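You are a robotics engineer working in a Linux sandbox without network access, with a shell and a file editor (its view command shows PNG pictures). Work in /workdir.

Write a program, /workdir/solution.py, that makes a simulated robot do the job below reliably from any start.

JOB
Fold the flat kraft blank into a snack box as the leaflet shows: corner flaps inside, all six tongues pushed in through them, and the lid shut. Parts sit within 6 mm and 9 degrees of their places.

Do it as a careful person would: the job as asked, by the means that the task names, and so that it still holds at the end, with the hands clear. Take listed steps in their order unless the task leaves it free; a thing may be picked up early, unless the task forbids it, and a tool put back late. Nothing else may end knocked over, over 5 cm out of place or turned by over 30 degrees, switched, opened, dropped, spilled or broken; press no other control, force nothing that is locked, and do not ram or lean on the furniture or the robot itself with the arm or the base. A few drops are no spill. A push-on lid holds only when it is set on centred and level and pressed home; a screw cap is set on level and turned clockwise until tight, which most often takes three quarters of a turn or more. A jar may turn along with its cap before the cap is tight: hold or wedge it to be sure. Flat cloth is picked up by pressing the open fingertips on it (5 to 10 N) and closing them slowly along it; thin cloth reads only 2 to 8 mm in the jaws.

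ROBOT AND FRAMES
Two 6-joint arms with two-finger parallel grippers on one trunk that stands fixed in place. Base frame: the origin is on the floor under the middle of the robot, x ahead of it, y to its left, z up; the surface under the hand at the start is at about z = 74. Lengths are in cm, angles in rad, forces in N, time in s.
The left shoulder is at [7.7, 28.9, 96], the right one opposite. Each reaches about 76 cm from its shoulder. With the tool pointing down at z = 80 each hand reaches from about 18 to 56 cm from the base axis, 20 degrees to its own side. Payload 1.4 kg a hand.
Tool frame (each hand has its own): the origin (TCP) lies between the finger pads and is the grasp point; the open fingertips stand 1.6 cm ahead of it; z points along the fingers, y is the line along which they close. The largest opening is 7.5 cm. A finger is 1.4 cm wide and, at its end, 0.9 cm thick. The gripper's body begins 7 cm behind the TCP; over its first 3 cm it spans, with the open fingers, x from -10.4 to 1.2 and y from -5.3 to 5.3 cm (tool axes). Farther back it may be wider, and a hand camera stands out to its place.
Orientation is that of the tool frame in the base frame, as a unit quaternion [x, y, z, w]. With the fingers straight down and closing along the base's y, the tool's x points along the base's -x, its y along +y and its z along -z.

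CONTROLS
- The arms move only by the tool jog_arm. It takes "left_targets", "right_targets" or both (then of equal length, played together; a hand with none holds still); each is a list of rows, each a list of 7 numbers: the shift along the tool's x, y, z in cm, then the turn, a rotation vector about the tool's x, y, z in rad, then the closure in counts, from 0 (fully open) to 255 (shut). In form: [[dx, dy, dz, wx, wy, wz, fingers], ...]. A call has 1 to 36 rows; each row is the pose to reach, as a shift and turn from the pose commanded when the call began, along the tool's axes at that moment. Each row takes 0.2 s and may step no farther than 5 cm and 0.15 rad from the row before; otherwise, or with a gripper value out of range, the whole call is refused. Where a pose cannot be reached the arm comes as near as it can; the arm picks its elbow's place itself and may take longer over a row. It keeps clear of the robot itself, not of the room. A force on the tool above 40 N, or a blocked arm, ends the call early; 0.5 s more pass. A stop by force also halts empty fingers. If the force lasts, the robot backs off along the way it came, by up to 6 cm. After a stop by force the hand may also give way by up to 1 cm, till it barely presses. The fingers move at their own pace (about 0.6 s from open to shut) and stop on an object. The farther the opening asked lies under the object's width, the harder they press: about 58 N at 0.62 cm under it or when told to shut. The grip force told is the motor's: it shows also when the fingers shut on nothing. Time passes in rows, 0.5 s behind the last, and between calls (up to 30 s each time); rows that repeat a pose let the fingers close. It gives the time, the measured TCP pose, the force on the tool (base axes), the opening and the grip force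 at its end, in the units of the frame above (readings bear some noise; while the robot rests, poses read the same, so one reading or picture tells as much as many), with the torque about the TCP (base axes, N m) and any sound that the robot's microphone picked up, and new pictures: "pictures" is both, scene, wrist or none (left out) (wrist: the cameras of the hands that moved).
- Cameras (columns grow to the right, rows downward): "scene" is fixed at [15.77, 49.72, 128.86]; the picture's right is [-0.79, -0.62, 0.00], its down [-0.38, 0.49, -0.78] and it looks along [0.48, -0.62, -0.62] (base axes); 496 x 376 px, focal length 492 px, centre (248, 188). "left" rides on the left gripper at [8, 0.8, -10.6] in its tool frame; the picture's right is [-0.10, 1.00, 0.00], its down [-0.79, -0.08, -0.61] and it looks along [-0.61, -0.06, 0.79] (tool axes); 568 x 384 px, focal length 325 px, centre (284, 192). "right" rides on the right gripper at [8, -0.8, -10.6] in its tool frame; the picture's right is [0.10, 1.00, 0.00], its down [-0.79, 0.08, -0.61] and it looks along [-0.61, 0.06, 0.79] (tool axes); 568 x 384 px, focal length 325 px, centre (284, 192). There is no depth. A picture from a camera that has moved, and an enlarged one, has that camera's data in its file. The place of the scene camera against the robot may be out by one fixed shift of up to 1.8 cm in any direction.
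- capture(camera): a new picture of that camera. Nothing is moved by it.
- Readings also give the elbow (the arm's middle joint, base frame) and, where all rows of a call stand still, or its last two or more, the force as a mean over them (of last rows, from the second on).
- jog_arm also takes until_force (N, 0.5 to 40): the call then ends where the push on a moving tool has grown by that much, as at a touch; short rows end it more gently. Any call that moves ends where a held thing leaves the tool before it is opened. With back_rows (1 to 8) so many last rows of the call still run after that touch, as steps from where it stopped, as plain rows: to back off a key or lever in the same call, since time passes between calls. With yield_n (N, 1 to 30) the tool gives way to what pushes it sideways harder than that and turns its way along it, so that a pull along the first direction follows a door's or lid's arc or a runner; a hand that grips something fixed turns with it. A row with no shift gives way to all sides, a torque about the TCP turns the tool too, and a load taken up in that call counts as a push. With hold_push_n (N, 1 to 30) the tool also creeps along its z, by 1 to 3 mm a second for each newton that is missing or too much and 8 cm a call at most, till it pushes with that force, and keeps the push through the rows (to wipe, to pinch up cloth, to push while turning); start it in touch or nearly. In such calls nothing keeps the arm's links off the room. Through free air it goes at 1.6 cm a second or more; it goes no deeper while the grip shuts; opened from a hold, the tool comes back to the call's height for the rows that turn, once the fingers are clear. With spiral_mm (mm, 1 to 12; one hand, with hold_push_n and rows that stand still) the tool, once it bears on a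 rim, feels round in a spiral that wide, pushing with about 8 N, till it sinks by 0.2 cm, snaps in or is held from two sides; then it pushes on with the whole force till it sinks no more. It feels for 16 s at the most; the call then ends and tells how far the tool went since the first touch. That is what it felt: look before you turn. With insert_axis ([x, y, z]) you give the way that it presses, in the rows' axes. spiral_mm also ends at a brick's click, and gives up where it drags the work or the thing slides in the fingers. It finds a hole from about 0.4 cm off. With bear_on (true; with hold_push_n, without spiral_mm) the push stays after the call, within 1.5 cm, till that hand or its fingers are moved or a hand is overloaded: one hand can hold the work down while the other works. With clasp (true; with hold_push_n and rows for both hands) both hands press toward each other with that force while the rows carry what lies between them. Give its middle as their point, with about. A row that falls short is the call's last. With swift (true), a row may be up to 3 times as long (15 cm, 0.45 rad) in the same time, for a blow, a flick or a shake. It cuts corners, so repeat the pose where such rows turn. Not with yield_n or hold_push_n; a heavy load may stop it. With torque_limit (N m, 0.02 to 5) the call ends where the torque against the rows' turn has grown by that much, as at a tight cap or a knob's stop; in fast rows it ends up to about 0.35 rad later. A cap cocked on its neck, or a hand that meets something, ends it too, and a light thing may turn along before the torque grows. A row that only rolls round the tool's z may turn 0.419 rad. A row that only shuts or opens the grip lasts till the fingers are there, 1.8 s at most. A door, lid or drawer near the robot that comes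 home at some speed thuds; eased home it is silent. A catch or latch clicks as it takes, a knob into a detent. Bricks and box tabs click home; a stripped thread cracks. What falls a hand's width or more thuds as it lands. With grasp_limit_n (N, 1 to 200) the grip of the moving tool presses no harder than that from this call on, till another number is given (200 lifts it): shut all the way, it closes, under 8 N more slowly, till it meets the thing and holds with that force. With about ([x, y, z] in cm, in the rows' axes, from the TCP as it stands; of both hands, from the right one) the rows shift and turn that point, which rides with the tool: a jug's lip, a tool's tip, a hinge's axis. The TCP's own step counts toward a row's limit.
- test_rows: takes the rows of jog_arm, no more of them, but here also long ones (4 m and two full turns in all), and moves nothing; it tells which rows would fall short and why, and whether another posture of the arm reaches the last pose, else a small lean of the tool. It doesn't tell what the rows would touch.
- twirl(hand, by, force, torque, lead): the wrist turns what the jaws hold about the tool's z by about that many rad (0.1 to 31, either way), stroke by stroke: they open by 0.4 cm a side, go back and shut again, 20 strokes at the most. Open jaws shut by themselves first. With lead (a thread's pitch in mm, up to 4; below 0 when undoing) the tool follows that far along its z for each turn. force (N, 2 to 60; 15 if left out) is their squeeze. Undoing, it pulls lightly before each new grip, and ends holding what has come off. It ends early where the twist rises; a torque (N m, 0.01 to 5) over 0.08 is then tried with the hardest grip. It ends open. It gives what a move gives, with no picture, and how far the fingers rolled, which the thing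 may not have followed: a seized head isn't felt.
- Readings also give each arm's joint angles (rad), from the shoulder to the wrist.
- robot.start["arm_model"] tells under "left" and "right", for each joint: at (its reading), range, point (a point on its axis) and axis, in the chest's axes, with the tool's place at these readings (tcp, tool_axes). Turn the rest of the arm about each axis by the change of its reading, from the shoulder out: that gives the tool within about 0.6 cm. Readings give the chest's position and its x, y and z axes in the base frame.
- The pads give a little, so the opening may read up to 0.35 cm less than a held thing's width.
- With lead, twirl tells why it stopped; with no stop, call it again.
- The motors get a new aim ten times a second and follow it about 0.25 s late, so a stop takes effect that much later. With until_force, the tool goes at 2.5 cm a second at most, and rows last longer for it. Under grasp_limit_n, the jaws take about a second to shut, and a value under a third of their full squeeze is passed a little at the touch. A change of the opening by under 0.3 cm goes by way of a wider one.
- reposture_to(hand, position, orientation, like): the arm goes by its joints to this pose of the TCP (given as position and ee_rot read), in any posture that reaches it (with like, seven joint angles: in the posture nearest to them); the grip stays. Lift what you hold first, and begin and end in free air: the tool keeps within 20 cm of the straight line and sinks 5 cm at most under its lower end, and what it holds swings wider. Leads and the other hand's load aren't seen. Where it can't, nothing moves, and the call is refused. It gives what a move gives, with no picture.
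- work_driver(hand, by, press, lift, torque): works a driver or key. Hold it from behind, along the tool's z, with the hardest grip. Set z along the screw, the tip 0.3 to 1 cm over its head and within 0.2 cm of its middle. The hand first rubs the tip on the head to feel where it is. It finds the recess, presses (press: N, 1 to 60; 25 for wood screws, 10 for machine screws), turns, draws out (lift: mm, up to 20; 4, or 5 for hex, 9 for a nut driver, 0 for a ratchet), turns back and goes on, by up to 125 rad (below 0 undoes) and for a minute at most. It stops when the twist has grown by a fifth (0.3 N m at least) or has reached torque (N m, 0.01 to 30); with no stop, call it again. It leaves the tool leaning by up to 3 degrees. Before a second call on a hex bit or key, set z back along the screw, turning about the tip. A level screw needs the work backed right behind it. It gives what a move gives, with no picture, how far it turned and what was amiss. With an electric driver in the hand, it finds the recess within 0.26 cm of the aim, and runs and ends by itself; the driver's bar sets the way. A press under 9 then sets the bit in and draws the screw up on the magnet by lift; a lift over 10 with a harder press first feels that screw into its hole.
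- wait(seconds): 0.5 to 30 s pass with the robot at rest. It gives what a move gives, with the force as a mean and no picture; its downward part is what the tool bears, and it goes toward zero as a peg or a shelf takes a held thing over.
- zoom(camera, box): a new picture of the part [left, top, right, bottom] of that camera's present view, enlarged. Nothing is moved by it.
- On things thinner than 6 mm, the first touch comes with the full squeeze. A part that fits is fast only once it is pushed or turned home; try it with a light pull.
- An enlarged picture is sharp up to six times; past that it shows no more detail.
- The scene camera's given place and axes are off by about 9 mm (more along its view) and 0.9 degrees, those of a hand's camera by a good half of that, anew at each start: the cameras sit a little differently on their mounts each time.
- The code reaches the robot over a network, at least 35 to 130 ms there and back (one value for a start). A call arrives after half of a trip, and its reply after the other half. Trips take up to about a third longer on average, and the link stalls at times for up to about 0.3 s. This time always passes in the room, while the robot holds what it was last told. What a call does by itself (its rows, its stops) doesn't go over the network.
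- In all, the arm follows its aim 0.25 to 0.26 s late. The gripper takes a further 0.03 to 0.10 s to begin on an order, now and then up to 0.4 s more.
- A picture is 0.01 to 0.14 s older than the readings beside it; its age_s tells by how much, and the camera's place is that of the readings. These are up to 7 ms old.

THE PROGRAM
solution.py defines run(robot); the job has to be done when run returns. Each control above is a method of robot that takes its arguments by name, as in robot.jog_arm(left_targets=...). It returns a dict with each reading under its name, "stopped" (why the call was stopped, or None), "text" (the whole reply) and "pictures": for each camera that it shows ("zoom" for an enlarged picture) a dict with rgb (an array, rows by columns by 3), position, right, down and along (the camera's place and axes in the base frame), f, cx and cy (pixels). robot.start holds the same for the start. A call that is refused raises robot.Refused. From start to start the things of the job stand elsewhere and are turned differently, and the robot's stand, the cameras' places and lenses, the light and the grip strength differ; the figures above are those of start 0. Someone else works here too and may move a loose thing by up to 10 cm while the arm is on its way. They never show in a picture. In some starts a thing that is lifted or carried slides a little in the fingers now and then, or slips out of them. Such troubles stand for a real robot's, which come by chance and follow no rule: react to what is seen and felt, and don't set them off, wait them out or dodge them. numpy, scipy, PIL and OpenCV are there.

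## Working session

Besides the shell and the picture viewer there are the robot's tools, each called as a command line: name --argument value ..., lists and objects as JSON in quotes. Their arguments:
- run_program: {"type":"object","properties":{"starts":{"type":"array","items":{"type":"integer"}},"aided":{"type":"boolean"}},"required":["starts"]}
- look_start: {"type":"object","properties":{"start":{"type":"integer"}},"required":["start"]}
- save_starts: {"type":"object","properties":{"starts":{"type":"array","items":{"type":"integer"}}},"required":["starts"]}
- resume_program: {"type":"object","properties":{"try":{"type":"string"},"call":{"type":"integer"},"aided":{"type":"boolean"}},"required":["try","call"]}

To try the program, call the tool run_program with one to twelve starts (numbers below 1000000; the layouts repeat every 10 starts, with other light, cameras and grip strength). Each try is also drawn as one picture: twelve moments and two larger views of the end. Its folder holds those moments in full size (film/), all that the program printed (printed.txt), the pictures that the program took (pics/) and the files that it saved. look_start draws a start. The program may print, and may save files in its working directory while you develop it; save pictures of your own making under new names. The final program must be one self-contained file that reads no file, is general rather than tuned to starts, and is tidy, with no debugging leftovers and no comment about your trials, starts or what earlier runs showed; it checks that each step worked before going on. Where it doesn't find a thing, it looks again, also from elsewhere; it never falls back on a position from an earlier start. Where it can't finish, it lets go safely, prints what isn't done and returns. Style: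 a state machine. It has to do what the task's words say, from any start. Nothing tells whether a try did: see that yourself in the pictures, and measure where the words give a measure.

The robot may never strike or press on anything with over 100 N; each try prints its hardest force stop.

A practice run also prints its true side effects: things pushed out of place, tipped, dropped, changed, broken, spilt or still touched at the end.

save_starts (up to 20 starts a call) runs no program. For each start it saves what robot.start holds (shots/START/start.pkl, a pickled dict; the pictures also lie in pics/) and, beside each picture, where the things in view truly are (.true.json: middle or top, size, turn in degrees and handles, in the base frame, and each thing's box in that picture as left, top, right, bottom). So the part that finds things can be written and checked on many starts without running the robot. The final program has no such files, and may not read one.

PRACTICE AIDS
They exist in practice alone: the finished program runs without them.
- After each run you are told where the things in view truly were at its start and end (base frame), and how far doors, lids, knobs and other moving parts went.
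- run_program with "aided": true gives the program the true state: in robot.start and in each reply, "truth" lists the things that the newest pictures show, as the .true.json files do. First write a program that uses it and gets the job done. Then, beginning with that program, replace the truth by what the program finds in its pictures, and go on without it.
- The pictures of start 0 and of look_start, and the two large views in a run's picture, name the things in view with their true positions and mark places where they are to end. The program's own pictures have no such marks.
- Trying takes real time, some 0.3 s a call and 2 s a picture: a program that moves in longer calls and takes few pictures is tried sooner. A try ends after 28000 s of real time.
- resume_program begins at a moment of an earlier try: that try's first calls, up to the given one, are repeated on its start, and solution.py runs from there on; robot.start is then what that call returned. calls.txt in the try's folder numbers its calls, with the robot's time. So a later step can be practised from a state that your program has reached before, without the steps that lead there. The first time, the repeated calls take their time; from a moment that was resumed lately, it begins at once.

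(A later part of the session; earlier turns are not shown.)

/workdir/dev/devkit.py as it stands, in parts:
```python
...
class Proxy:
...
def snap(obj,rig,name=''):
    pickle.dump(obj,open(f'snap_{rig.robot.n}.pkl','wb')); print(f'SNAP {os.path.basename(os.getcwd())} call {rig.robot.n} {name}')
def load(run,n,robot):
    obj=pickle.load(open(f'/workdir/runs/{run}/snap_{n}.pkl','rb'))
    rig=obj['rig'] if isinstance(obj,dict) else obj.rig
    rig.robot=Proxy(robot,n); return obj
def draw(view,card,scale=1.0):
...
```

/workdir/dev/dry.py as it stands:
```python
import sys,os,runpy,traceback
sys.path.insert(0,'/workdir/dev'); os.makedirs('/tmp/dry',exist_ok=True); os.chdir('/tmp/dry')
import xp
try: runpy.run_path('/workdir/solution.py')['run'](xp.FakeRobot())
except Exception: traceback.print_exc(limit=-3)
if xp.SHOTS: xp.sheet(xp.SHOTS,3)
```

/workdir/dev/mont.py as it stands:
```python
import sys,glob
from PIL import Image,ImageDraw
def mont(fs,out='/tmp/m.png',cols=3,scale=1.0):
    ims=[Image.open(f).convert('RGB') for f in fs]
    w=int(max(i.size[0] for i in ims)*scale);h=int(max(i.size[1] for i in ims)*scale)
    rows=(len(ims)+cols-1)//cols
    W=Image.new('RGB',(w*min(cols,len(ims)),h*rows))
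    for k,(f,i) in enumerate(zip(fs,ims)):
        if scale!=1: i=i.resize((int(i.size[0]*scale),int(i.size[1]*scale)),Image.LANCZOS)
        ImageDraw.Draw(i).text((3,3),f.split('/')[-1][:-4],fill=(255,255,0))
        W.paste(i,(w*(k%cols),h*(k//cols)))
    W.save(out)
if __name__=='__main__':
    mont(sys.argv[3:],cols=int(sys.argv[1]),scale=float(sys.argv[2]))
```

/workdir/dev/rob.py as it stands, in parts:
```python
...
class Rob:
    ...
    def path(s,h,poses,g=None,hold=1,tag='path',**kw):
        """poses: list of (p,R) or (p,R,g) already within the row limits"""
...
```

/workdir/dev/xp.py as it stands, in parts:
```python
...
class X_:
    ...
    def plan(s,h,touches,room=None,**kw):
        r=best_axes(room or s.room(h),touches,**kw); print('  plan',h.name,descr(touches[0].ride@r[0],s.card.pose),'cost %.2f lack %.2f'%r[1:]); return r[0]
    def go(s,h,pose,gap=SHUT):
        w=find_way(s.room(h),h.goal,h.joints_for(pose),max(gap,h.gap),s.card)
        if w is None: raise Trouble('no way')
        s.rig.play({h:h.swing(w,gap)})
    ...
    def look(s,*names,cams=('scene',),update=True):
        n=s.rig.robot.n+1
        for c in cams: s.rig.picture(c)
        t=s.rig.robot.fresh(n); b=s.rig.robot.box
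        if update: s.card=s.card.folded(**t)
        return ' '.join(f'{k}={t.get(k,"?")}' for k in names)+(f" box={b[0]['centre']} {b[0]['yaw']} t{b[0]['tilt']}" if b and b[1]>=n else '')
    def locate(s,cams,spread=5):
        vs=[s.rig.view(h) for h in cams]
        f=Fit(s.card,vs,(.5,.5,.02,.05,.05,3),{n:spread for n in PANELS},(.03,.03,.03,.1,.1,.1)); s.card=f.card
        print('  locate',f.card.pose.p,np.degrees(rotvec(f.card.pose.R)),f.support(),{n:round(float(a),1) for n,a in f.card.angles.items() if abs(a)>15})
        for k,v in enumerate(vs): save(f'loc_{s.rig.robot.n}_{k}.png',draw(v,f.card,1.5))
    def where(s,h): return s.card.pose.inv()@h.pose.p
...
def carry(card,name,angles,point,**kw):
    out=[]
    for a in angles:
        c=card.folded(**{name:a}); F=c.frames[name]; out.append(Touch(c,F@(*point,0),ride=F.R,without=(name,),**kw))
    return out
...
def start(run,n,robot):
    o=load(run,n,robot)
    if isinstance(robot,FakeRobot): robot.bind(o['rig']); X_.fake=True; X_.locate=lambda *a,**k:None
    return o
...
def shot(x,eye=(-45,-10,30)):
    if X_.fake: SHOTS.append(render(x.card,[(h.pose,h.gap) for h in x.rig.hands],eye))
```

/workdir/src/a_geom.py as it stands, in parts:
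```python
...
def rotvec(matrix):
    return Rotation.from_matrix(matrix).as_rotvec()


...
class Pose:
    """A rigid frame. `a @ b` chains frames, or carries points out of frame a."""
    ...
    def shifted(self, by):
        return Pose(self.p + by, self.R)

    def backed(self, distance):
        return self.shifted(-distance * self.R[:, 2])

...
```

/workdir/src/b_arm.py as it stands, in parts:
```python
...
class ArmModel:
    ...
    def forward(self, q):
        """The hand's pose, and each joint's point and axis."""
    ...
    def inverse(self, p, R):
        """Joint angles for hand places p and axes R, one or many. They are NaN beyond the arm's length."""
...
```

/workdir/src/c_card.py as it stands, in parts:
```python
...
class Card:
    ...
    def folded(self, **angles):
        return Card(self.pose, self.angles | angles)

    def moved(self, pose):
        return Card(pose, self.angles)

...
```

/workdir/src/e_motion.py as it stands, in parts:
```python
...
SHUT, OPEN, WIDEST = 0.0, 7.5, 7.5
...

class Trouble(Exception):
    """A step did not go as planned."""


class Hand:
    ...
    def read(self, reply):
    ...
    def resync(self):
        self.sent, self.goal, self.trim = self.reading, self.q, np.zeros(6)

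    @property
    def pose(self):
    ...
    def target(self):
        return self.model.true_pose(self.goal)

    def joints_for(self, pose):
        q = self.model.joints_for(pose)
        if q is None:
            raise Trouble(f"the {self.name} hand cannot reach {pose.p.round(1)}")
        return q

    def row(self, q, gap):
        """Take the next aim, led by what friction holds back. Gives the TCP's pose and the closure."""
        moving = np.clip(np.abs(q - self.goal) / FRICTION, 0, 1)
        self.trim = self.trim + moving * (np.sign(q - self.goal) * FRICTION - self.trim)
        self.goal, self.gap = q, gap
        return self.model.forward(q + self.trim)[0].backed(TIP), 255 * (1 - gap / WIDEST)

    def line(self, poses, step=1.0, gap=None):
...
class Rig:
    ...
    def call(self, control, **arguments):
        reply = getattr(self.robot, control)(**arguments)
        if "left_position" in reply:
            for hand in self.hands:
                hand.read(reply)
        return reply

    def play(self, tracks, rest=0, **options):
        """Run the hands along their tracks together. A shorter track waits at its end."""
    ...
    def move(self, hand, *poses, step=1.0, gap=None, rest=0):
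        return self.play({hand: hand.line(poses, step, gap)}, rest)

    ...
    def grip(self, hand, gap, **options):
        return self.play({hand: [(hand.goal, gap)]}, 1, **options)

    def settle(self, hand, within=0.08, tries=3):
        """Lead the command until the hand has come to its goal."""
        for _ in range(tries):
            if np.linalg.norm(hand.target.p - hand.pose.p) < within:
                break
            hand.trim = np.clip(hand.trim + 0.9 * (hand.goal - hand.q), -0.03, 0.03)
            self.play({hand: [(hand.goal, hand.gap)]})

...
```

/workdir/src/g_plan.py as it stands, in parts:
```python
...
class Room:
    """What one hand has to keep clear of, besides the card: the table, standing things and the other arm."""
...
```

resume_program --try "011_start7" --call 204 --aided true

```text
start 7: the program ran to its end; ended at 508 s after 22 calls; force stops 0; side effects: kraft left side is still touched; picture: runs/017_start7/film.png
truly, at the start (base frame, cm): kraft snack box middle [44.6, -4.2, 74.0], turned -1.0 degrees; kraft snack box left back tongue middle [33.1, 0.0, 75.0], turned to -0.0 degrees (shut 65.0, open 0.0); kraft snack box left lid skirt middle [36.1, 13.9, 74.3], turned to 12.0 degrees (shut 90.0, open 0.0); kraft snack box left back corner flap middle [36.3, 4.5, 74.0], turned to 0.0 degrees (shut 90.0, open 0.0); kraft snack box left lid tongue middle [35.9, 17.7, 74.4], turned to -0.0 degrees (shut 36.0, open 0.0); kraft snack box left front corner flap middle [34.7, -12.6, 74.7], turned to -0.0 degrees (shut 90.0, open 0.0); kraft snack box left front tongue middle [32.9, -7.8, 75.0], turned to -0.0 degrees (shut 65.0, open 0.0); kraft snack box left lid corner flap middle [36.1, 21.2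, 74.3], turned to -0.0 degrees (shut 90.0, open 0.0); kraft snack box left wall middle [34.7, -4.0, 74.7], turned to 11.9 degrees (shut 90.0, open 0.0); kraft snack box front wall middle [44.3, -13.0, 74.7], turned to 11.8 degrees (shut 90.0, open 0.0); kraft snack box lid middle [45.0, 13.7, 74.0], turned to -0.0 degrees (shut 90.0, open 0.0); kraft snack box back wall middle [44.8, 4.7, 74.0], turned to -0.0 degrees (shut 90.0, open 0.0); large gold collar middle [43.5, -30.0, 75.7], turned -90.0 degrees; kraft snack box lid lip middle [45.2, 21.0, 74.4], turned to 12.0 degrees (shut 90.0, open 0.0); kraft snack box right front corner flap middle [54.0, -13.1, 74.7], turned to -0.0 degrees (shut 90.0, open 0.0); kraft snack box right back corner flap middle [53.2, 4.0, 74.0], turned to 0.0 degrees (shut 90.0, open 0.0)
truly, at the end (base frame, cm): kraft snack box middle [45.4, -4.9, 74.0], turned -1.0 degrees; kraft snack box left back tongue middle [33.9, -0.8, 74.1], turned to 0.1 degrees (shut 65.0, open 0.0); kraft snack box left back corner flap middle [37.2, 3.8, 74.1], turned to 0.2 degrees (shut 90.0, open 0.0); kraft snack box left wall middle [35.5, -4.7, 74.0], turned to 0.0 degrees (shut 90.0, open 0.0); kraft snack box left front tongue middle [33.7, -8.6, 74.1], turned to 0.0 degrees (shut 65.0, open 0.0); kraft snack box left front corner flap middle [35.7, -10.7, 77.0], turned to -1.3 degrees (shut 90.0, open 0.0); kraft snack box back wall middle [45.6, 4.0, 74.0], turned to 0.0 degrees (shut 90.0, open 0.0); kraft snack box front wall middle [45.3, -10.8, 77.2], turned to 85.9 degrees (shut 90.0, open 0.0); kraft snack box left lid skirt middle [36.8, 13.2, 74.3], turned to 12.0 degrees (shut 90.0, open 0.0); kraft snack box lid middle [45.8,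 13.1, 74.0], turned to -0.0 degrees (shut 90.0, open 0.0); kraft snack box right back corner flap middle [54.0, 3.5, 74.1], turned to 0.1 degrees (shut 90.0, open 0.0); kraft snack box right front corner flap middle [55.0, -11.1, 77.0], turned to -1.9 degrees (shut 90.0, open 0.0); kraft snack box right wall middle [55.3, -5.1, 74.6], turned to 9.8 degrees (shut 90.0, open 0.0); kraft snack box left lid corner flap middle [36.8, 20.5, 74.3], turned to -0.0 degrees (shut 90.0, open 0.0); kraft snack box right back tongue middle [57.1, -1.2, 74.9], turned to -0.0 degrees (shut 65.0, open 0.0); kraft snack box lid lip middle [45.9, 20.4, 74.4], turned to 12.0 degrees (shut 90.0, open 0.0)
truly, parts that move: kraft snack box left back tongue turns from 65 (shut) to 0 (open) degrees: -0 at the start, -0 to 0.1 on the way, 0.1 at the end; kraft snack box left lid skirt turns from 90 (shut) to 0 (open) degrees: 12 at the start, 12 to 12 on the way, 12 at the end; kraft snack box left back corner flap turns from 90 (shut) to 0 (open) degrees: 0 at the start, 0 to 0.2 on the way, 0.2 at the end; kraft snack box left lid tongue turns from 36 (shut) to 0 (open) degrees: -0 at the start, -0 to -0 on the way, -0 at the end; kraft snack box left front corner flap turns from 90 (shut) to 0 (open) degrees: -0 at the start, -2 to -0 on the way, -1.3 at the end; kraft snack box left front tongue turns from 65 (shut) to 0 (open) degrees: -0 at the start, -0 to -0 on the way, 0 at the end; kraft snack box left lid corner flap turns from 90 (shut) to 0 (open) degrees: -0 at the start, -0 to -0 on the way, -0 at the end; kraft snack box left wall turns from 90 (shut) to 0 (open) degrees: 11.9 at the start, 0 to 11.9 on the way, 0 at the end
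  locate [44.2  -3.89 74.05] [-0.01 -0.01 -1.28] (504, 530) {'front': 85.8}
  plan right az-16 el82 x[ 0.8 -0.6  0.1] cost -0.28 lack -0.95
  plan left az-38 el35 x[-0.6 -0.8 -0.1] cost 0.90 lack 0.27
L [-8.96  3.48  0.54] [-0.4  0.4  4. ] wallL=0.0 front=85.9 frontflapL=-1.4 box=[45.4, -4.8, 74.0] -1.0 t0
pinched front=85.9 frontflapL=-1.3 box=[45.4, -4.9, 74.0] -1.0 t0 [0.2 0.6 0.8]
front=85.9 frontflapL=-1.3 wallL=0.0 box=[45.4, -4.9, 74.0] -1.0 t0 [-1.9 -1.4  0. ] [-6.74 -1.93  5.57]
front=85.9 frontflapL=-1.3 wallL=0.0 box=[45.4, -4.9, 74.0] -1.0 t0 [ 0.7  0.5 -0.2] [-3.11 -4.04  5.47]
released front=85.9 frontflapL=-1.3 wallL=0.0 box=[45.4, -4.9, 74.0] -1.0 t0
SNAP 017_start7 call 226
```

```bash
cd /workdir; cat > /tmp/t2.py <<'EOF'
import sys; sys.path.insert(0,'/workdir/dev')
from viz import *
np.set_printoptions(precision=4)
for run,n in (('009_start7',118),('011_start7',204),('012_start7',278),('014_start7',261),('017_start7',226)):
    o=pickle.load(open(f'/workdir/runs/{run}/snap_{n}.pkl','rb')); L=o['rig'].left
    P,pts,ax=L.model.forward(L.q); J=np.cross(ax,P.p-pts)/100
    dq=L.goal+L.trim-L.q
    print(run,'F',L.force,'tau',J@-L.force,'dq',dq, 'K',(J@-L.force)/dq)
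    K=vec(80,80,80,10,10,10); print('   F from K',np.linalg.lstsq(J,K*dq,rcond=None)[:2], 'comp',100*J.T@(J[:,2]/K))
EOF
python3 /tmp/t2.py; head -c 1500 runs/017_start7/calls.txt | tail -c 600
```

```text
009_start7 F [-0.9  2.   6.2] tau [ 0.4809  2.5378  0.9249 -0.1724  0.499  -0.0786] dq [ 0.0064  0.0358  0.0083 -0.0342  0.0278 -0.0021] K [ 75.2233  70.9768 111.9025   5.0352  17.9251  37.0878]
   F from K (array([ 1.6857, -2.9653, -7.1604]), array([0.1157])) comp [ 0.1724 -0.2695  0.4745]
011_start7 F [0.5 0.7 5. ] tau [ 0.4313  2.379   1.2967  0.2125  0.3926 -0.0996] dq [ 0.0047  0.0332  0.0076 -0.015   0.035  -0.0081] K [ 92.7394  71.6919 171.1879 -14.2041  11.2044  12.3281]
   F from K (array([ 1.4836, -2.3595, -6.4576]), array([0.1036])) comp [ 0.1777 -0.2728  0.4842]
012_start7 F [0.  1.3 4.6] tau [ 0.5028  2.0473  0.9474  0.0453  0.3341 -0.0691] dq [ 0.0038  0.0318  0.009  -0.0083  0.0386 -0.0082] K [132.3765  64.4027 105.1425  -5.4599   8.6646   8.4479]
   F from K (array([ 1.1839, -1.8938, -6.0473]), array([0.0592])) comp [ 0.1796 -0.274   0.4885]
014_start7 F [-0.6  1.6  3.8] tau [ 0.4394  1.4862  0.4814 -0.0757  0.4145 -0.0796] dq [ 0.0014  0.0161  0.013  -0.017   0.024  -0.0014] K [305.4987  92.128   36.9617   4.4639  17.2591  57.8294]
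   F from K (array([-0.5034,  0.0367, -2.7626]), array([0.203])) comp [ 0.1465 -0.2304  0.5212]
017_start7 F [0.1 0.7 3.7] tau [ 0.2345  1.4192  0.6467  0.7833 -0.0224 -0.134 ] dq [ 0.0015  0.0139 -0.0023  0.0344  0.0054 -0.0024] K [ 153.0955  101.8519 -277.2944   22.7589   -4.1451   56.3405]
   F from K (array([ 1.64  , -2.1976, -3.7987]), array([0.0448])) comp [ 0.3357 -0.3455  0.7855]
.3 s capture
53 82.0 s jog_arm
54 82.1 s capture
55 84.9 s jog_arm
56 85.0 s capture
57 88.9 s jog_arm
58 90.3 s jog_arm
59 91.2 s jog_arm
60 91.3 s zoom
61 91.5 s zoom
62 92.7 s jog_arm
63 93.7 s jog_arm
64 93.8 s zoom
65 94.0 s zoom
66 95.3 s jog_arm
67 96.3 s jog_arm
68 96.3 s zoom
69 96.5 s zoom
70 100.4 s jog_arm
71 104.3 s jog_arm
72 106.7 s jog_arm
73 107.9 s jog_arm
74 109.2 s jog_arm
75 110.4 s jog_arm
76 111.6 s jog_arm
77 112.8 s jog_arm
78 114.1 s jog_arm
79 115.3 s jog_arm
80 118.1 s jog_arm
81 120.6 s jog_arm
82 120.7 s capture
83 122.0 s jog_arm
84 122.1 s capture
85 123.9 s jog
```

```bash
cd /workdir; python3 - <<'EOF'
s=open('/workdir/src/e_motion.py').read()
s=s.replace('''

class Trouble''','''STIFFNESS = vec(80, 80, 80, 10, 10, 10) * 100  # Of each joint, in N cm a rad.


class Trouble''')
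s=s.replace('''        self.sent, self.goal, self.trim = self.reading, self.q, np.zeros(6)
''','''        self.sent, self.goal, self.trim = self.reading, self.q, np.zeros(6)
        self.push = self.pushing = np.zeros(3)
''')
s=s.replace('''        return self.model.forward(q + self.trim)[0].backed(TIP), 255 * (1 - gap / WIDEST)
''','''        self.pushing = self.pushing + np.clip(self.push - self.pushing, -1.5, 1.5)
        lead = self.trim + self.levers(q) @ self.pushing / STIFFNESS
        return self.model.forward(q + lead)[0].backed(TIP), 255 * (1 - gap / WIDEST)

    def levers(self, q):
        pose, points, axes = self.model.forward(q)
        return np.cross(axes, pose.p - points)

    def felt(self):
        """The force with which the fingertips push, from how far the joints trail their command."""
        behind = self.model.inverse(self.sent.backed(-TIP).p, self.sent.R) - self.trim - self.q
        return np.linalg.lstsq(self.levers(self.q), STIFFNESS * behind, rcond=None)[0]
''')
s=s.replace('''    def settle(self''','''    def press(self, hand, force):
        """Let a hand that touches something push on it with this force from now on."""
        hand.push = np.array(force, float)
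        self.play({hand: [(hand.goal, hand.gap)]}, int(np.abs(hand.push - hand.pushing).max() / 1.5))

    def settle(self''')
open('/workdir/src/e_motion.py','w').write(s)
s=open('/workdir/dev/devkit.py').read()
s=s.replace("    rig.robot=Proxy(robot,n); return obj","    for h in rig.hands:\n        if not hasattr(h,'push'): h.push=h.pushing=np.zeros(3)\n    rig.robot=Proxy(robot,n); return obj")
open('/workdir/dev/devkit.py','w').write(s)
EOF
cat > solution.py <<'EOF'
import sys
sys.path.insert(0,'/workdir/dev')
from xp import *
def run(robot):
    o=start('017_start7',226,robot); rig,x=o['rig'],o['x']; L,R=rig.hands
    x.card=x.card.folded(frontflapL=0).moved(x.card.pose.shifted(vec(.7,-.5,0)))
    x.locate([L,R]); c=x.card.folded(wallL=0); C=c.pose
    st=carry(c,'frontflapL',range(40,151,10),(-10.6,-11.0))
    A=x.plan(R,st[::3]+st[-1:],Room(R,x.things),choices=PINCH_AXES,refine=False)
    P=st[0].pose(A).shifted(C.R@[-.5,-1.5,0])
    x.go(R,P.backed(3),5); rig.move(R,P,rest=1); shot(x); rig.move(R,st[0].pose(A).shifted(C.R@[0,1.3,0]),gap=4); rig.move(R,st[0].pose(A),gap=2); rig.grip(R,0,grasp_limit_n=15); rig.grip(R,0)
    print('pinched',x.look('front','frontflapL'),R.force)
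    for a,b in ((1,6),(6,12)):
        x.run(R,st[a:b],A,rest=2); print(x.look('front','frontflapL','wallL'),R.felt(),x.where(R)); shot(x)
    rig.call('wait',seconds=5)
    x.run(R,st[10:4:-1],A); rig.grip(R,2.5); rig.move(R,R.target.backed(4),rest=1); print('released',x.look('front','frontflapL','wallL',cams=('scene','right')))
    snap(dict(rig=rig,x=x),rig)
EOF
python3 dev/dry.py
```

```text
  plan right az-17 el82 x[ 0.8 -0.6  0.1] cost -0.23 lack -0.77
pinched front=? frontflapL=? [0. 0. 0.]
front=? frontflapL=? wallL=? [-0.71 -0.12  1.01] [-6.84 -2.33  5.42]
front=? frontflapL=? wallL=? [-0.54  0.    0.88] [-3.53 -4.22  5.3 ]
released front=? frontflapL=? wallL=?
SNAP dry call 243 
```

resume_program --try "017_start7" --call 226 --aided true

```text
start 7: the program ran to its end; ended at 538 s after 19 calls; force stops 0; side effects: kraft left side is still touched; picture: runs/018_start7/film.png
truly, at the start (base frame, cm): kraft snack box middle [44.6, -4.2, 74.0], turned -1.0 degrees; kraft snack box left back tongue middle [33.1, 0.0, 75.0], turned to -0.0 degrees (shut 65.0, open 0.0); kraft snack box left lid skirt middle [36.1, 13.9, 74.3], turned to 12.0 degrees (shut 90.0, open 0.0); kraft snack box left back corner flap middle [36.3, 4.5, 74.0], turned to 0.0 degrees (shut 90.0, open 0.0); kraft snack box left lid tongue middle [35.9, 17.7, 74.4], turned to -0.0 degrees (shut 36.0, open 0.0); kraft snack box left front corner flap middle [34.7, -12.6, 74.7], turned to -0.0 degrees (shut 90.0, open 0.0); kraft snack box left front tongue middle [32.9, -7.8, 75.0], turned to -0.0 degrees (shut 65.0, open 0.0); kraft snack box left lid corner flap middle [36.1, 21.2, 74.3], turned to -0.0 degrees (shut 90.0, open 0.0); kraft snack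 box left wall middle [34.7, -4.0, 74.7], turned to 11.9 degrees (shut 90.0, open 0.0); kraft snack box front wall middle [44.3, -13.0, 74.7], turned to 11.8 degrees (shut 90.0, open 0.0); kraft snack box lid middle [45.0, 13.7, 74.0], turned to -0.0 degrees (shut 90.0, open 0.0); kraft snack box back wall middle [44.8, 4.7, 74.0], turned to -0.0 degrees (shut 90.0, open 0.0); large gold collar middle [43.5, -30.0, 75.7], turned -90.0 degrees; kraft snack box lid lip middle [45.2, 21.0, 74.4], turned to 12.0 degrees (shut 90.0, open 0.0); kraft snack box right front corner flap middle [54.0, -13.1, 74.7], turned to -0.0 degrees (shut 90.0, open 0.0); kraft snack box right back corner flap middle [53.2, 4.0, 74.0], turned to 0.0 degrees (shut 90.0, open 0.0)
truly, at the end (base frame, cm): kraft snack box middle [45.6, -4.9, 74.0], turned -1.0 degrees; kraft snack box left back tongue middle [34.0, -0.8, 74.1], turned to 0.1 degrees (shut 65.0, open 0.0); kraft snack box left back corner flap middle [37.3, 3.8, 74.1], turned to 1.3 degrees (shut 90.0, open 0.0); kraft snack box left wall middle [35.7, -4.7, 74.0], turned to 0.0 degrees (shut 90.0, open 0.0); kraft snack box left front corner flap middle [38.7, -7.8, 77.2], turned to 87.6 degrees (shut 90.0, open 0.0); kraft snack box left front tongue middle [33.9, -8.6, 74.1], turned to 0.0 degrees (shut 65.0, open 0.0); kraft snack box front wall middle [45.5, -10.8, 77.2], turned to 86.6 degrees (shut 90.0, open 0.0); kraft snack box back wall middle [45.7, 4.0, 74.1], turned to 0.0 degrees (shut 90.0, open 0.0); kraft snack box left lid skirt middle [36.9, 13.2, 74.4], turned to 12.0 degrees (shut 90.0, open 0.0); kraft snack box lid middle [45.9, 13.1, 74.1], turned to -0.0 degrees (shut 90.0, open 0.0); kraft snack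 box right front corner flap middle [55.1, -11.0, 77.0], turned to -2.1 degrees (shut 90.0, open 0.0); kraft snack box right back corner flap middle [54.2, 3.5, 74.1], turned to 0.4 degrees (shut 90.0, open 0.0); kraft snack box right wall middle [55.5, -5.0, 74.6], turned to 10.5 degrees (shut 90.0, open 0.0); kraft snack box left lid corner flap middle [36.9, 20.5, 74.4], turned to 1.2 degrees (shut 90.0, open 0.0); kraft snack box right front tongue middle [57.1, -9.0, 74.9], turned to -0.0 degrees (shut 65.0, open 0.0); kraft snack box right back tongue middle [57.2, -1.2, 74.9], turned to -0.0 degrees (shut 65.0, open 0.0)
truly, parts that move: kraft snack box left back tongue turns from 65 (shut) to 0 (open) degrees: -0 at the start, -0 to 0.1 on the way, 0.1 at the end; kraft snack box left lid skirt turns from 90 (shut) to 0 (open) degrees: 12 at the start, 12 to 12 on the way, 12 at the end; kraft snack box left back corner flap turns from 90 (shut) to 0 (open) degrees: 0 at the start, 0 to 1.3 on the way, 1.3 at the end; kraft snack box left lid tongue turns from 36 (shut) to 0 (open) degrees: -0 at the start, -0 to -0 on the way, -0 at the end; kraft snack box left front corner flap turns from 90 (shut) to 0 (open) degrees: -0 at the start, -2 to 149.3 on the way, 87.6 at the end; kraft snack box left front tongue turns from 65 (shut) to 0 (open) degrees: -0 at the start, -0.8 to -0 on the way, 0 at the end; kraft snack box left lid corner flap turns from 90 (shut) to 0 (open) degrees: -0 at the start, -0 to 1.3 on the way, 1.2 at the end; kraft snack box left wall turns from 90 (shut) to 0 (open) degrees: 11.9 at the start, -0.8 to 11.9 on the way, 0 at the end
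  locate [44.74 -4.37 74.03] [ 0.   -0.02 -0.59] (770, 841) {'front': 86.0}
  plan right az-18 el82 x[ 0.8 -0.6  0.1] cost -0.23 lack -0.77
pinched front=86.4 frontflapL=36.8 box=[45.4, -5.3, 74.0] -3.0 t0 [0.3 1.  0.5]
front=86.9 frontflapL=87.4 wallL=-0.0 box=[45.4, -5.3, 74.1] -3.0 t0 [ 0.66  0.72 -0.12] [-7.03 -2.8   5.56]
front=86.8 frontflapL=149.3 wallL=-0.0 box=[45.6, -4.9, 74.0] -1.0 t0 [-0.82 -0.31  0.57] [-3.66 -4.39  5.52]
released front=86.6 frontflapL=87.6 wallL=0.0 box=[45.6, -4.9, 74.0] -1.0 t0
SNAP 018_start7 call 245
```

```bash
cd /workdir; cat > solution.py <<'EOF'
import sys
sys.path.insert(0,'/workdir/dev')
from xp import *
def run(robot):
    o=start('018_start7',245,robot); rig,x=o['rig'],o['x']; L,R=rig.hands
    x.card=x.card.folded(frontflapL=87.6,wallL=9)
    rig.move(L,L.target.shifted(5*Z),rest=1)
    x.locate([L,R]); c=x.card; C=c.pose
    st=carry(c,'front',(86,90.5),(1.5,-11.0))
    A=x.plan(R,st,Room(R,x.things),choices=PINCH_AXES,refine=False,liking=lambda R:-R[:,0,0]*-1+abs(R[:,0,2]))
    x.go(R,st[0].pose(A).backed(3),3); rig.move(R,st[0].pose(A),rest=1); rig.grip(R,0,grasp_limit_n=25); rig.grip(R,0); x.run(R,st,A,rest=1)
    print('pinched',x.look('front','frontflapL','wallL',cams=('scene','right')))
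    x.locate([L,R]); c=x.card; C=c.pose; G=2.5
    def ax(el,s=1): return C.R@aim((np.cos(np.radians(el)),0,-np.sin(np.radians(el))),x=s*Y)
    def pose(p,el):
        R=ax(el); f=-np.sign(R[2,1]); return Pose(C@p-R[:,1]*f*(G+.55)/2,R)
    def at(a,y,r,el,deep=0):
        a=np.radians(a); n=vec(-np.sin(a),0,-np.cos(a)); p=vec(-6.9-r*np.cos(a),y,r*np.sin(a))+n*(.05+.275*abs(np.cos(a+np.radians(el)))-deep); p[2]=max(p[2],.28); return pose(p,el)
    x.go(L,pose(vec(-14.5,-1,3),30),G); rig.move(L,pose(vec(-14.3,-1,.28),30),rest=1); rig.settle(L); print(x.where(L),L.felt())
    rig.move(L,at(0,-1,5.4,30),step=.5,rest=1); shot(x); print('under',x.look('wallL','front','frontflapL'))
    rig.move(L,*[at(a,-1,5.4,30-a/6) for a in range(10,91,10)],rest=1); x.card=x.card.folded(wallL=90);shot(x); print('up',x.look('wallL','front','frontflapL',cams=('scene','left')))
    x.locate([L,R]); C=x.card.pose
    snap(dict(rig=rig,x=x),rig)
    rig.move(L,at(90,-1,4.8,15),at(90,-3.9,4.8,15),step=.4,rest=1); rig.settle(L); print('over',x.look('wallL','front','frontflapL','fronttongueL',cams=('scene','left')))
    for d in (.3,.6,.8,1,1.2,1.4,1.7):
        rig.move(L,at(90,-3.9,4.8-d*.1,15,d),rest=1); print(d,x.look('wallL','front','frontflapL','fronttongueL',cams=('scene','left')),L.felt(),x.where(L))
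    shot(x)
    rig.move(L,at(90,-3.9,4.8,15,-3),step=.5,rest=1); print('out',x.look('wallL','front','frontflapL','fronttongueL',cams=('scene','left')))
    rig.grip(R,3); rig.move(R,R.target.backed(4),rest=1);  print('free',x.look('wallL','front','frontflapL','fronttongueL',cams=('scene','left')))
    snap(dict(rig=rig,x=x),rig)
EOF
python3 dev/dry.py
```

```text
  plan right az90 el86 x[-1. -0. -0.] cost -1.30 lack -1.66
pinched front=? frontflapL=? wallL=?
[-13.53  -1.     1.59] [-0.11  0.09  0.13]
under wallL=? front=? frontflapL=?
up wallL=? front=? frontflapL=?
SNAP dry call 261 
over wallL=? front=? frontflapL=? fronttongueL=?
0.3 wallL=? front=? frontflapL=? fronttongueL=? [-1.12  0.82  0.81] [-6.22 -3.97  6.15]
0.6 wallL=? front=? frontflapL=? fronttongueL=? [-1.18  0.88  0.99] [-5.92 -3.95  6.08]
0.8 wallL=? front=? frontflapL=? fronttongueL=? [-1.2   0.89  1.03] [-5.72 -3.95  6.05]
1 wallL=? front=? frontflapL=? fronttongueL=? [-1.21  0.89  1.04] [-5.52 -3.94  6.02]
1.2 wallL=? front=? frontflapL=? fronttongueL=? [-1.22  0.9   1.05] [-5.32 -3.94  6.  ]
1.4 wallL=? front=? frontflapL=? fronttongueL=? [-1.22  0.9   1.06] [-5.12 -3.94  5.98]
1.7 wallL=? front=? frontflapL=? fronttongueL=? [-1.23  0.9   1.06] [-4.82 -3.94  5.95]
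out wallL=? front=? frontflapL=? fronttongueL=?
free wallL=? front=? frontflapL=? fronttongueL=?
SNAP dry call 293 
```

View /tmp/v.png

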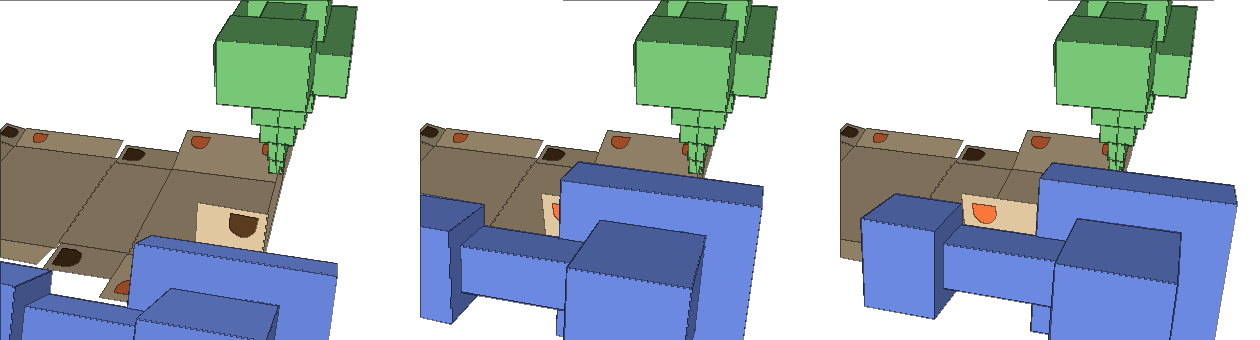

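resume_program --try "018_start7" --call 245 --aided true

```text
start 7: the program crashed; ended at 559 s after 13 calls; force stops 0; side effects: kraft front is still touched; picture: runs/019_start7/film.png
truly, at the start (base frame, cm): kraft snack box middle [44.6, -4.2, 74.0], turned -1.0 degrees; kraft snack box left back tongue middle [33.1, 0.0, 75.0], turned to -0.0 degrees (shut 65.0, open 0.0); kraft snack box left lid skirt middle [36.1, 13.9, 74.3], turned to 12.0 degrees (shut 90.0, open 0.0); kraft snack box left back corner flap middle [36.3, 4.5, 74.0], turned to 0.0 degrees (shut 90.0, open 0.0); kraft snack box left lid tongue middle [35.9, 17.7, 74.4], turned to -0.0 degrees (shut 36.0, open 0.0); kraft snack box left front corner flap middle [34.7, -12.6, 74.7], turned to -0.0 degrees (shut 90.0, open 0.0); kraft snack box left front tongue middle [32.9, -7.8, 75.0], turned to -0.0 degrees (shut 65.0, open 0.0); kraft snack box left lid corner flap middle [36.1, 21.2, 74.3], turned to -0.0 degrees (shut 90.0, open 0.0); kraft snack box left wall middle [34.7, -4.0, 74.7], turned to 11.9 degrees (shut 90.0, open 0.0); kraft snack box front wall middle [44.3, -13.0, 74.7], turned to 11.8 degrees (shut 90.0, open 0.0); kraft snack box lid middle [45.0, 13.7, 74.0], turned to -0.0 degrees (shut 90.0, open 0.0); kraft snack box back wall middle [44.8, 4.7, 74.0], turned to -0.0 degrees (shut 90.0, open 0.0); large gold collar middle [43.5, -30.0, 75.7], turned -90.0 degrees; kraft snack box lid lip middle [45.2, 21.0, 74.4], turned to 12.0 degrees (shut 90.0, open 0.0); kraft snack box right front corner flap middle [54.0, -13.1, 74.7], turned to -0.0 degrees (shut 90.0, open 0.0); kraft snack box right back corner flap middle [53.2, 4.0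, 74.0], turned to 0.0 degrees (shut 90.0, open 0.0)
truly, at the end (base frame, cm): kraft snack box middle [45.8, -5.1, 74.3], turned -2.0 degrees; kraft snack box front wall middle [45.6, -10.8, 77.6], turned to 89.0 degrees (shut 90.0, open 0.0); kraft snack box left back tongue middle [34.3, -0.8, 74.2], turned to -0.8 degrees (shut 65.0, open 0.0); kraft snack box left wall middle [35.9, -4.7, 74.3], turned to 2.1 degrees (shut 90.0, open 0.0); kraft snack box left back corner flap middle [37.7, 3.7, 74.1], turned to 1.2 degrees (shut 90.0, open 0.0); kraft snack box right front corner flap middle [55.2, -11.3, 77.5], turned to -2.6 degrees (shut 90.0, open 0.0); kraft snack box left front corner flap middle [38.6, -7.7, 77.3], turned to 84.4 degrees (shut 90.0, open 0.0); kraft snack box right front tongue middle [57.2, -9.5, 75.4], turned to -0.0 degrees (shut 65.0, open 0.0); kraft snack box right wall middle [55.7, -5.5, 75.0], turned to 10.4 degrees (shut 90.0, open 0.0); kraft snack box back wall middle [46.2, 3.8, 74.2], turned to 1.1 degrees (shut 90.0, open 0.0); kraft snack box left lid skirt middle [37.6, 13.2, 74.3], turned to 12.0 degrees (shut 90.0, open 0.0); kraft snack box right back tongue middle [57.5, -1.7, 75.2], turned to -0.0 degrees (shut 65.0, open 0.0); kraft snack box right back corner flap middle [54.6, 3.0, 74.3], turned to 0.9 degrees (shut 90.0, open 0.0); large gold collar middle [41.7, -28.6, 75.7], turned -106.0 degrees; kraft snack box lid middle [46.6, 12.8, 74.1], turned to 0.1 degrees (shut 90.0, open 0.0); kraft snack box left lid corner flap middle [37.8, 20.5, 74.3], turned to 0.7 degrees (shut 90.0, open 0.0)
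truly, parts that move: kraft snack box left back tongue turns from 65 (shut) to 0 (open) degrees: -0 at the start, -1.5 to 0.1 on the way, -0.8 at the end; kraft snack box left lid skirt turns from 90 (shut) to 0 (open) degrees: 12 at the start, 12 to 12 on the way, 12 at the end; kraft snack box left back corner flap turns from 90 (shut) to 0 (open) degrees: 0 at the start, 0 to 1.3 on the way, 1.2 at the end; kraft snack box left lid tongue turns from 36 (shut) to 0 (open) degrees: -0 at the start, -0 to -0 on the way, -0 at the end; kraft snack box left front corner flap turns from 90 (shut) to 0 (open) degrees: -0 at the start, -1.3 to 145.3 on the way, 84.4 at the end; kraft snack box left front tongue turns from 65 (shut) to 0 (open) degrees: -0 at the start, -0.8 to 1.4 on the way, 1.4 at the end; kraft snack box left lid corner flap turns from 90 (shut) to 0 (open) degrees: -0 at the start, -0 to 0.8 on the way, 0.7 at the end; kraft snack box left wall turns from 90 (shut) to 0 (open) degrees: 11.9 at the start, -2.8 to 11.9 on the way, 2.1 at the end
  locate [44.91 -4.55 74.04] [ 0.   -0.03 -2.14] (554, 1150) {'front': 87.8, 'frontflapL': 83.3}
  plan right az90 el86 x[-1.  0. -0.] cost -1.30 lack -1.66
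pinched front=89.0 frontflapL=84.4 wallL=2.1 box=[45.8, -5.1, 74.3] -2.0 t1
  locate [45.23 -4.67 74.05] [-0.01 -0.06 -1.59] (520, 609) {'front': 89.7, 'frontflapL': 85.6}
  NOTE 258 None ["left hand out of reach, approached as far as the arm can: row 8 (row 8: the arm would meet the robot's body; short by 0.3 cm and 0.07 rad)"]
Traceback (most recent call last):
  File "solution.py", line 19, in run
    x.go(L,pose(vec(-14.5,-1,3),30),G); rig.move(L,pose(vec(-14.3,-1,.28),30),rest=1); rig.settle(L); print(x.where(L),L.felt())
    ~~~~^^^^^^^^^^^^^^^^^^^^^^^^^^^^^^
  File "/workdir/dev/xp.py", line 15, in go
    s.rig.play({h:h.swing(w,gap)})
    ~~~~~~~~~~^^^^^^^^^^^^^^^^^^^^
  File "/workdir/src/e_motion.py", line 131, in play
    raise Trouble(f"a move ended early: {reply['stopped'] or reply['text']}")
e_motion.Trouble: a move ended early: time_s: 558.6
left_position: [31.98, -1.45, 79.87]
left_ee_rot: [-0.116, 0.879, -0.338, 0.317]
left_force: [-0.5, -0.1, 2.9]
left_moment: [0.06, 0.13, 0.04]
left_opening: 2.48
left_gripper_force: 0.0
left_joint angles: [0.838, 0.468, 0.0, 2.583, -0.869, 1.693, 1.035]
left_elbow: [15.29, 19.58, 119.75]
left hand out of reach, approached as far as the arm can: row 8 (row 8: the arm would meet the robot's body; short by 0.3 cm and 0.07 rad)
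right_position: [46.74, -10.61, 81.08]
right_ee_rot: [0.002, 1.0, -0.004, 0.002]
right_force: [-2.7, -0.5, -0.2]
right_moment: [0.03, 0.01, 0.03]
right_opening: 0.01
right_gripper_force: 37.8
right_joint angles: [0.408, 1.012, 0.0, 0.995, 1.136, 1.58, 0.412]
right_elbow: [28.44, -20.31, 109.91]
left joints allow a turn about the tool's z of: [2.793, -0.873]
chest position: [-0.01, 0.0, 96.01]
chest axes: [[1.0, 0.0, 0.0], [0.0, 1.0, 0.0], [0.0, 0.0, 1.0]]
```

```bash
cd /workdir; python3 dev/mont.py 4 0.8 runs/019_start7/film/11*.png shots/1/pics/000_scene.png shots/2/pics/000_scene.png shots/3/pics/000_scene.png shots/4/pics/000_scene.png shots/5/pics/000_scene.png shots/6/pics/000_scene.png shots/8/pics/000_scene.png; grep -l "robot's body" runs/*/printed.txt
```

```text
runs/019_start7/printed.txt
```

View /tmp/m.png

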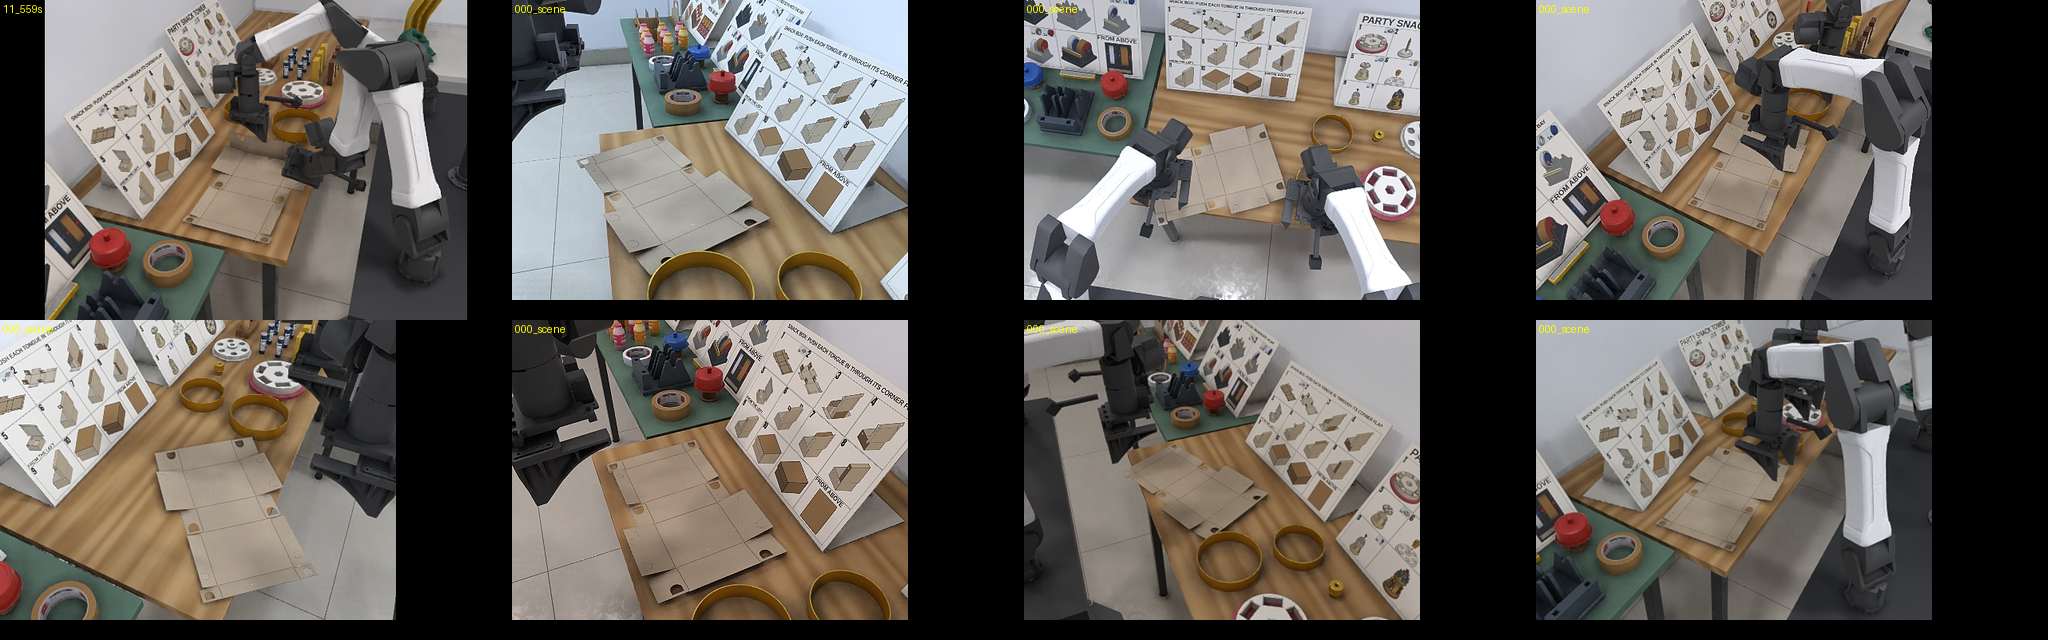

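```bash
cd /workdir; cat > solution.py <<'EOF'
import sys
sys.path.insert(0,'/workdir/dev')
from xp import *
import re
def run(robot):
    o=start('008_start7',70,robot); rig=o['rig']; L,R=rig.hands; rng=np.random.default_rng(0); out=[]
    def probe(h,poses):
        back=h.sent.inv(); rows=[]
        for P in poses:
            s=back@P.backed(TIP); rows.append([*map(float,s.p),*map(float,rotvec(s.R)),255])
        return rig.call('test_rows',**{h.name+'_targets':rows})['text']
    for z in (76,79,83,87,91,96):
      for el in (10,35,60):
        for az,xs in ((-40,1),(-40,-1),(-10,1),(-80,-1)):
            d=rot(Z*np.radians(az))@vec(np.cos(np.radians(el)),0,-np.sin(np.radians(el))); A=aim(d,x=xs*np.cross(Z,d))
            ps=[Pose((44-k*.7,2,z),A) for k in range(34)]; ps=[p for p in ps if L.model.joints_for(p,.1) is not None]
            if len(ps)<3: continue
            t=probe(L,[Pose((40,10,97),A)]+ps); m=re.search(r'row (\d+): the arm would meet ([^;]*)',t)
            out.append((ps,t))
            if len(out)<4: print(t[:400])
    pickle.dump(out,open('probe.pkl','wb')); print(len(out))
EOF
```

```text
(no output)
```

resume_program --try "008_start7" --call 70

```text
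start 7: the program ran to its end; ended at 111 s after 64 calls; force stops 0; side effects: none; picture: runs/020_start7/film.png
truly, at the start (base frame, cm): kraft snack box middle [44.6, -4.2, 74.0], turned -1.0 degrees; kraft snack box left back tongue middle [33.1, 0.0, 75.0], turned to -0.0 degrees (shut 65.0, open 0.0); kraft snack box left lid skirt middle [36.1, 13.9, 74.3], turned to 12.0 degrees (shut 90.0, open 0.0); kraft snack box left back corner flap middle [36.3, 4.5, 74.0], turned to 0.0 degrees (shut 90.0, open 0.0); kraft snack box left lid tongue middle [35.9, 17.7, 74.4], turned to -0.0 degrees (shut 36.0, open 0.0); kraft snack box left front corner flap middle [34.7, -12.6, 74.7], turned to -0.0 degrees (shut 90.0, open 0.0); kraft snack box left front tongue middle [32.9, -7.8, 75.0], turned to -0.0 degrees (shut 65.0, open 0.0); kraft snack box left lid corner flap middle [36.1, 21.2, 74.3], turned to -0.0 degrees (shut 90.0, open 0.0); kraft snack box left wall middle [34.7, -4.0, 74.7], turned to 11.9 degrees (shut 90.0, open 0.0); kraft snack box front wall middle [44.3, -13.0, 74.7], turned to 11.8 degrees (shut 90.0, open 0.0); kraft snack box lid middle [45.0, 13.7, 74.0], turned to -0.0 degrees (shut 90.0, open 0.0); kraft snack box back wall middle [44.8, 4.7, 74.0], turned to -0.0 degrees (shut 90.0, open 0.0); large gold collar middle [43.5, -30.0, 75.7], turned -90.0 degrees; kraft snack box lid lip middle [45.2, 21.0, 74.4], turned to 12.0 degrees (shut 90.0, open 0.0); kraft snack box right front corner flap middle [54.0, -13.1, 74.7], turned to -0.0 degrees (shut 90.0, open 0.0); kraft snack box right back corner flap middle [53.2, 4.0, 74.0], turned to 0.0 degrees (shut 90.0, open 0.0)
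truly, at the end (base frame, cm): kraft snack box middle [44.6, -4.2, 74.0], turned -1.0 degrees; large gold collar middle [43.5, -30.0, 75.7], turned -90.0 degrees; kraft snack box left lid corner flap middle [36.1, 21.2, 74.3], turned to -0.0 degrees (shut 90.0, open 0.0); tower base middle [44.5, -49.5, 75.7], turned -90.0 degrees; kraft snack box left lid tongue middle [35.9, 17.7, 74.4], turned to -0.0 degrees (shut 36.0, open 0.0); kraft snack box lid lip middle [45.2, 21.0, 74.4], turned to 12.0 degrees (shut 90.0, open 0.0); kraft tape roll middle [54.5, 34.5, 75.8], turned -90.0 degrees; kraft snack box left lid skirt middle [36.1, 13.9, 74.3], turned to 12.0 degrees (shut 90.0, open 0.0); kraft snack box left front corner flap middle [34.7, -12.6, 74.7], turned to -0.0 degrees (shut 90.0, open 0.0); tape dispenser middle [57.4, 51.0, 78.5], turned -90.0 degrees; kraft snack box lid middle [45.0, 13.7, 74.0], turned to -0.0 degrees (shut 90.0, open 0.0); kraft snack box front wall middle [44.3, -13.0, 74.7], turned to 11.8 degrees (shut 90.0, open 0.0); kraft snack box right lid corner flap middle [54.3, 20.8, 74.3], turned to -0.0 degrees (shut 90.0, open 0.0); kraft snack box left front tongue middle [32.9, -7.8, 75.0], turned to -0.0 degrees (shut 65.0, open 0.0); kraft snack box right lid tongue middle [54.4, 17.2, 74.4], turned to -0.0 degrees (shut 36.0, open 0.0); small gold collar middle [61.0, -32.5, 75.5], turned -90.0 degrees
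truly, parts that move: kraft snack box left back tongue turns from 65 (shut) to 0 (open) degrees: -0 at the start, -0 to -0 on the way, -0 at the end; kraft snack box left lid skirt turns from 90 (shut) to 0 (open) degrees: 12 at the start, 12 to 12 on the way, 12 at the end; kraft snack box left back corner flap turns from 90 (shut) to 0 (open) degrees: 0 at the start, 0 to 0 on the way, 0 at the end; kraft snack box left lid tongue turns from 36 (shut) to 0 (open) degrees: -0 at the start, -0 to -0 on the way, -0 at the end; kraft snack box left front corner flap turns from 90 (shut) to 0 (open) degrees: -0 at the start, -0 to -0 on the way, -0 at the end; kraft snack box left front tongue turns from 65 (shut) to 0 (open) degrees: -0 at the start, -0 to -0 on the way, -0 at the end; kraft snack box left lid corner flap turns from 90 (shut) to 0 (open) degrees: -0 at the start, -0 to -0 on the way, -0 at the end; kraft snack box left wall turns from 90 (shut) to 0 (open) degrees: 11.9 at the start, 11.9 to 11.9 on the way, 11.9 at the end
left hand would fall short: row 2, 3, 4, 5, 6, 7, 8, 9, 10, 11, 12, 13 (row 2: the arm would meet the robot's body; short by 12.0 cm and 0.0 rad; no clear posture reaches the last pose from here)
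every row is in reach
left hand would fall short: row 16, 17, 18, 19, 20, 21, 22, 23, 24, 25, 26, 27, 28, 29, 30, 31, 32, 33, 34, 35 (row 16: the arm would meet the robot's body; short by 0.8 cm and 0.0 rad; no clear posture reaches the last pose from here)
64
```

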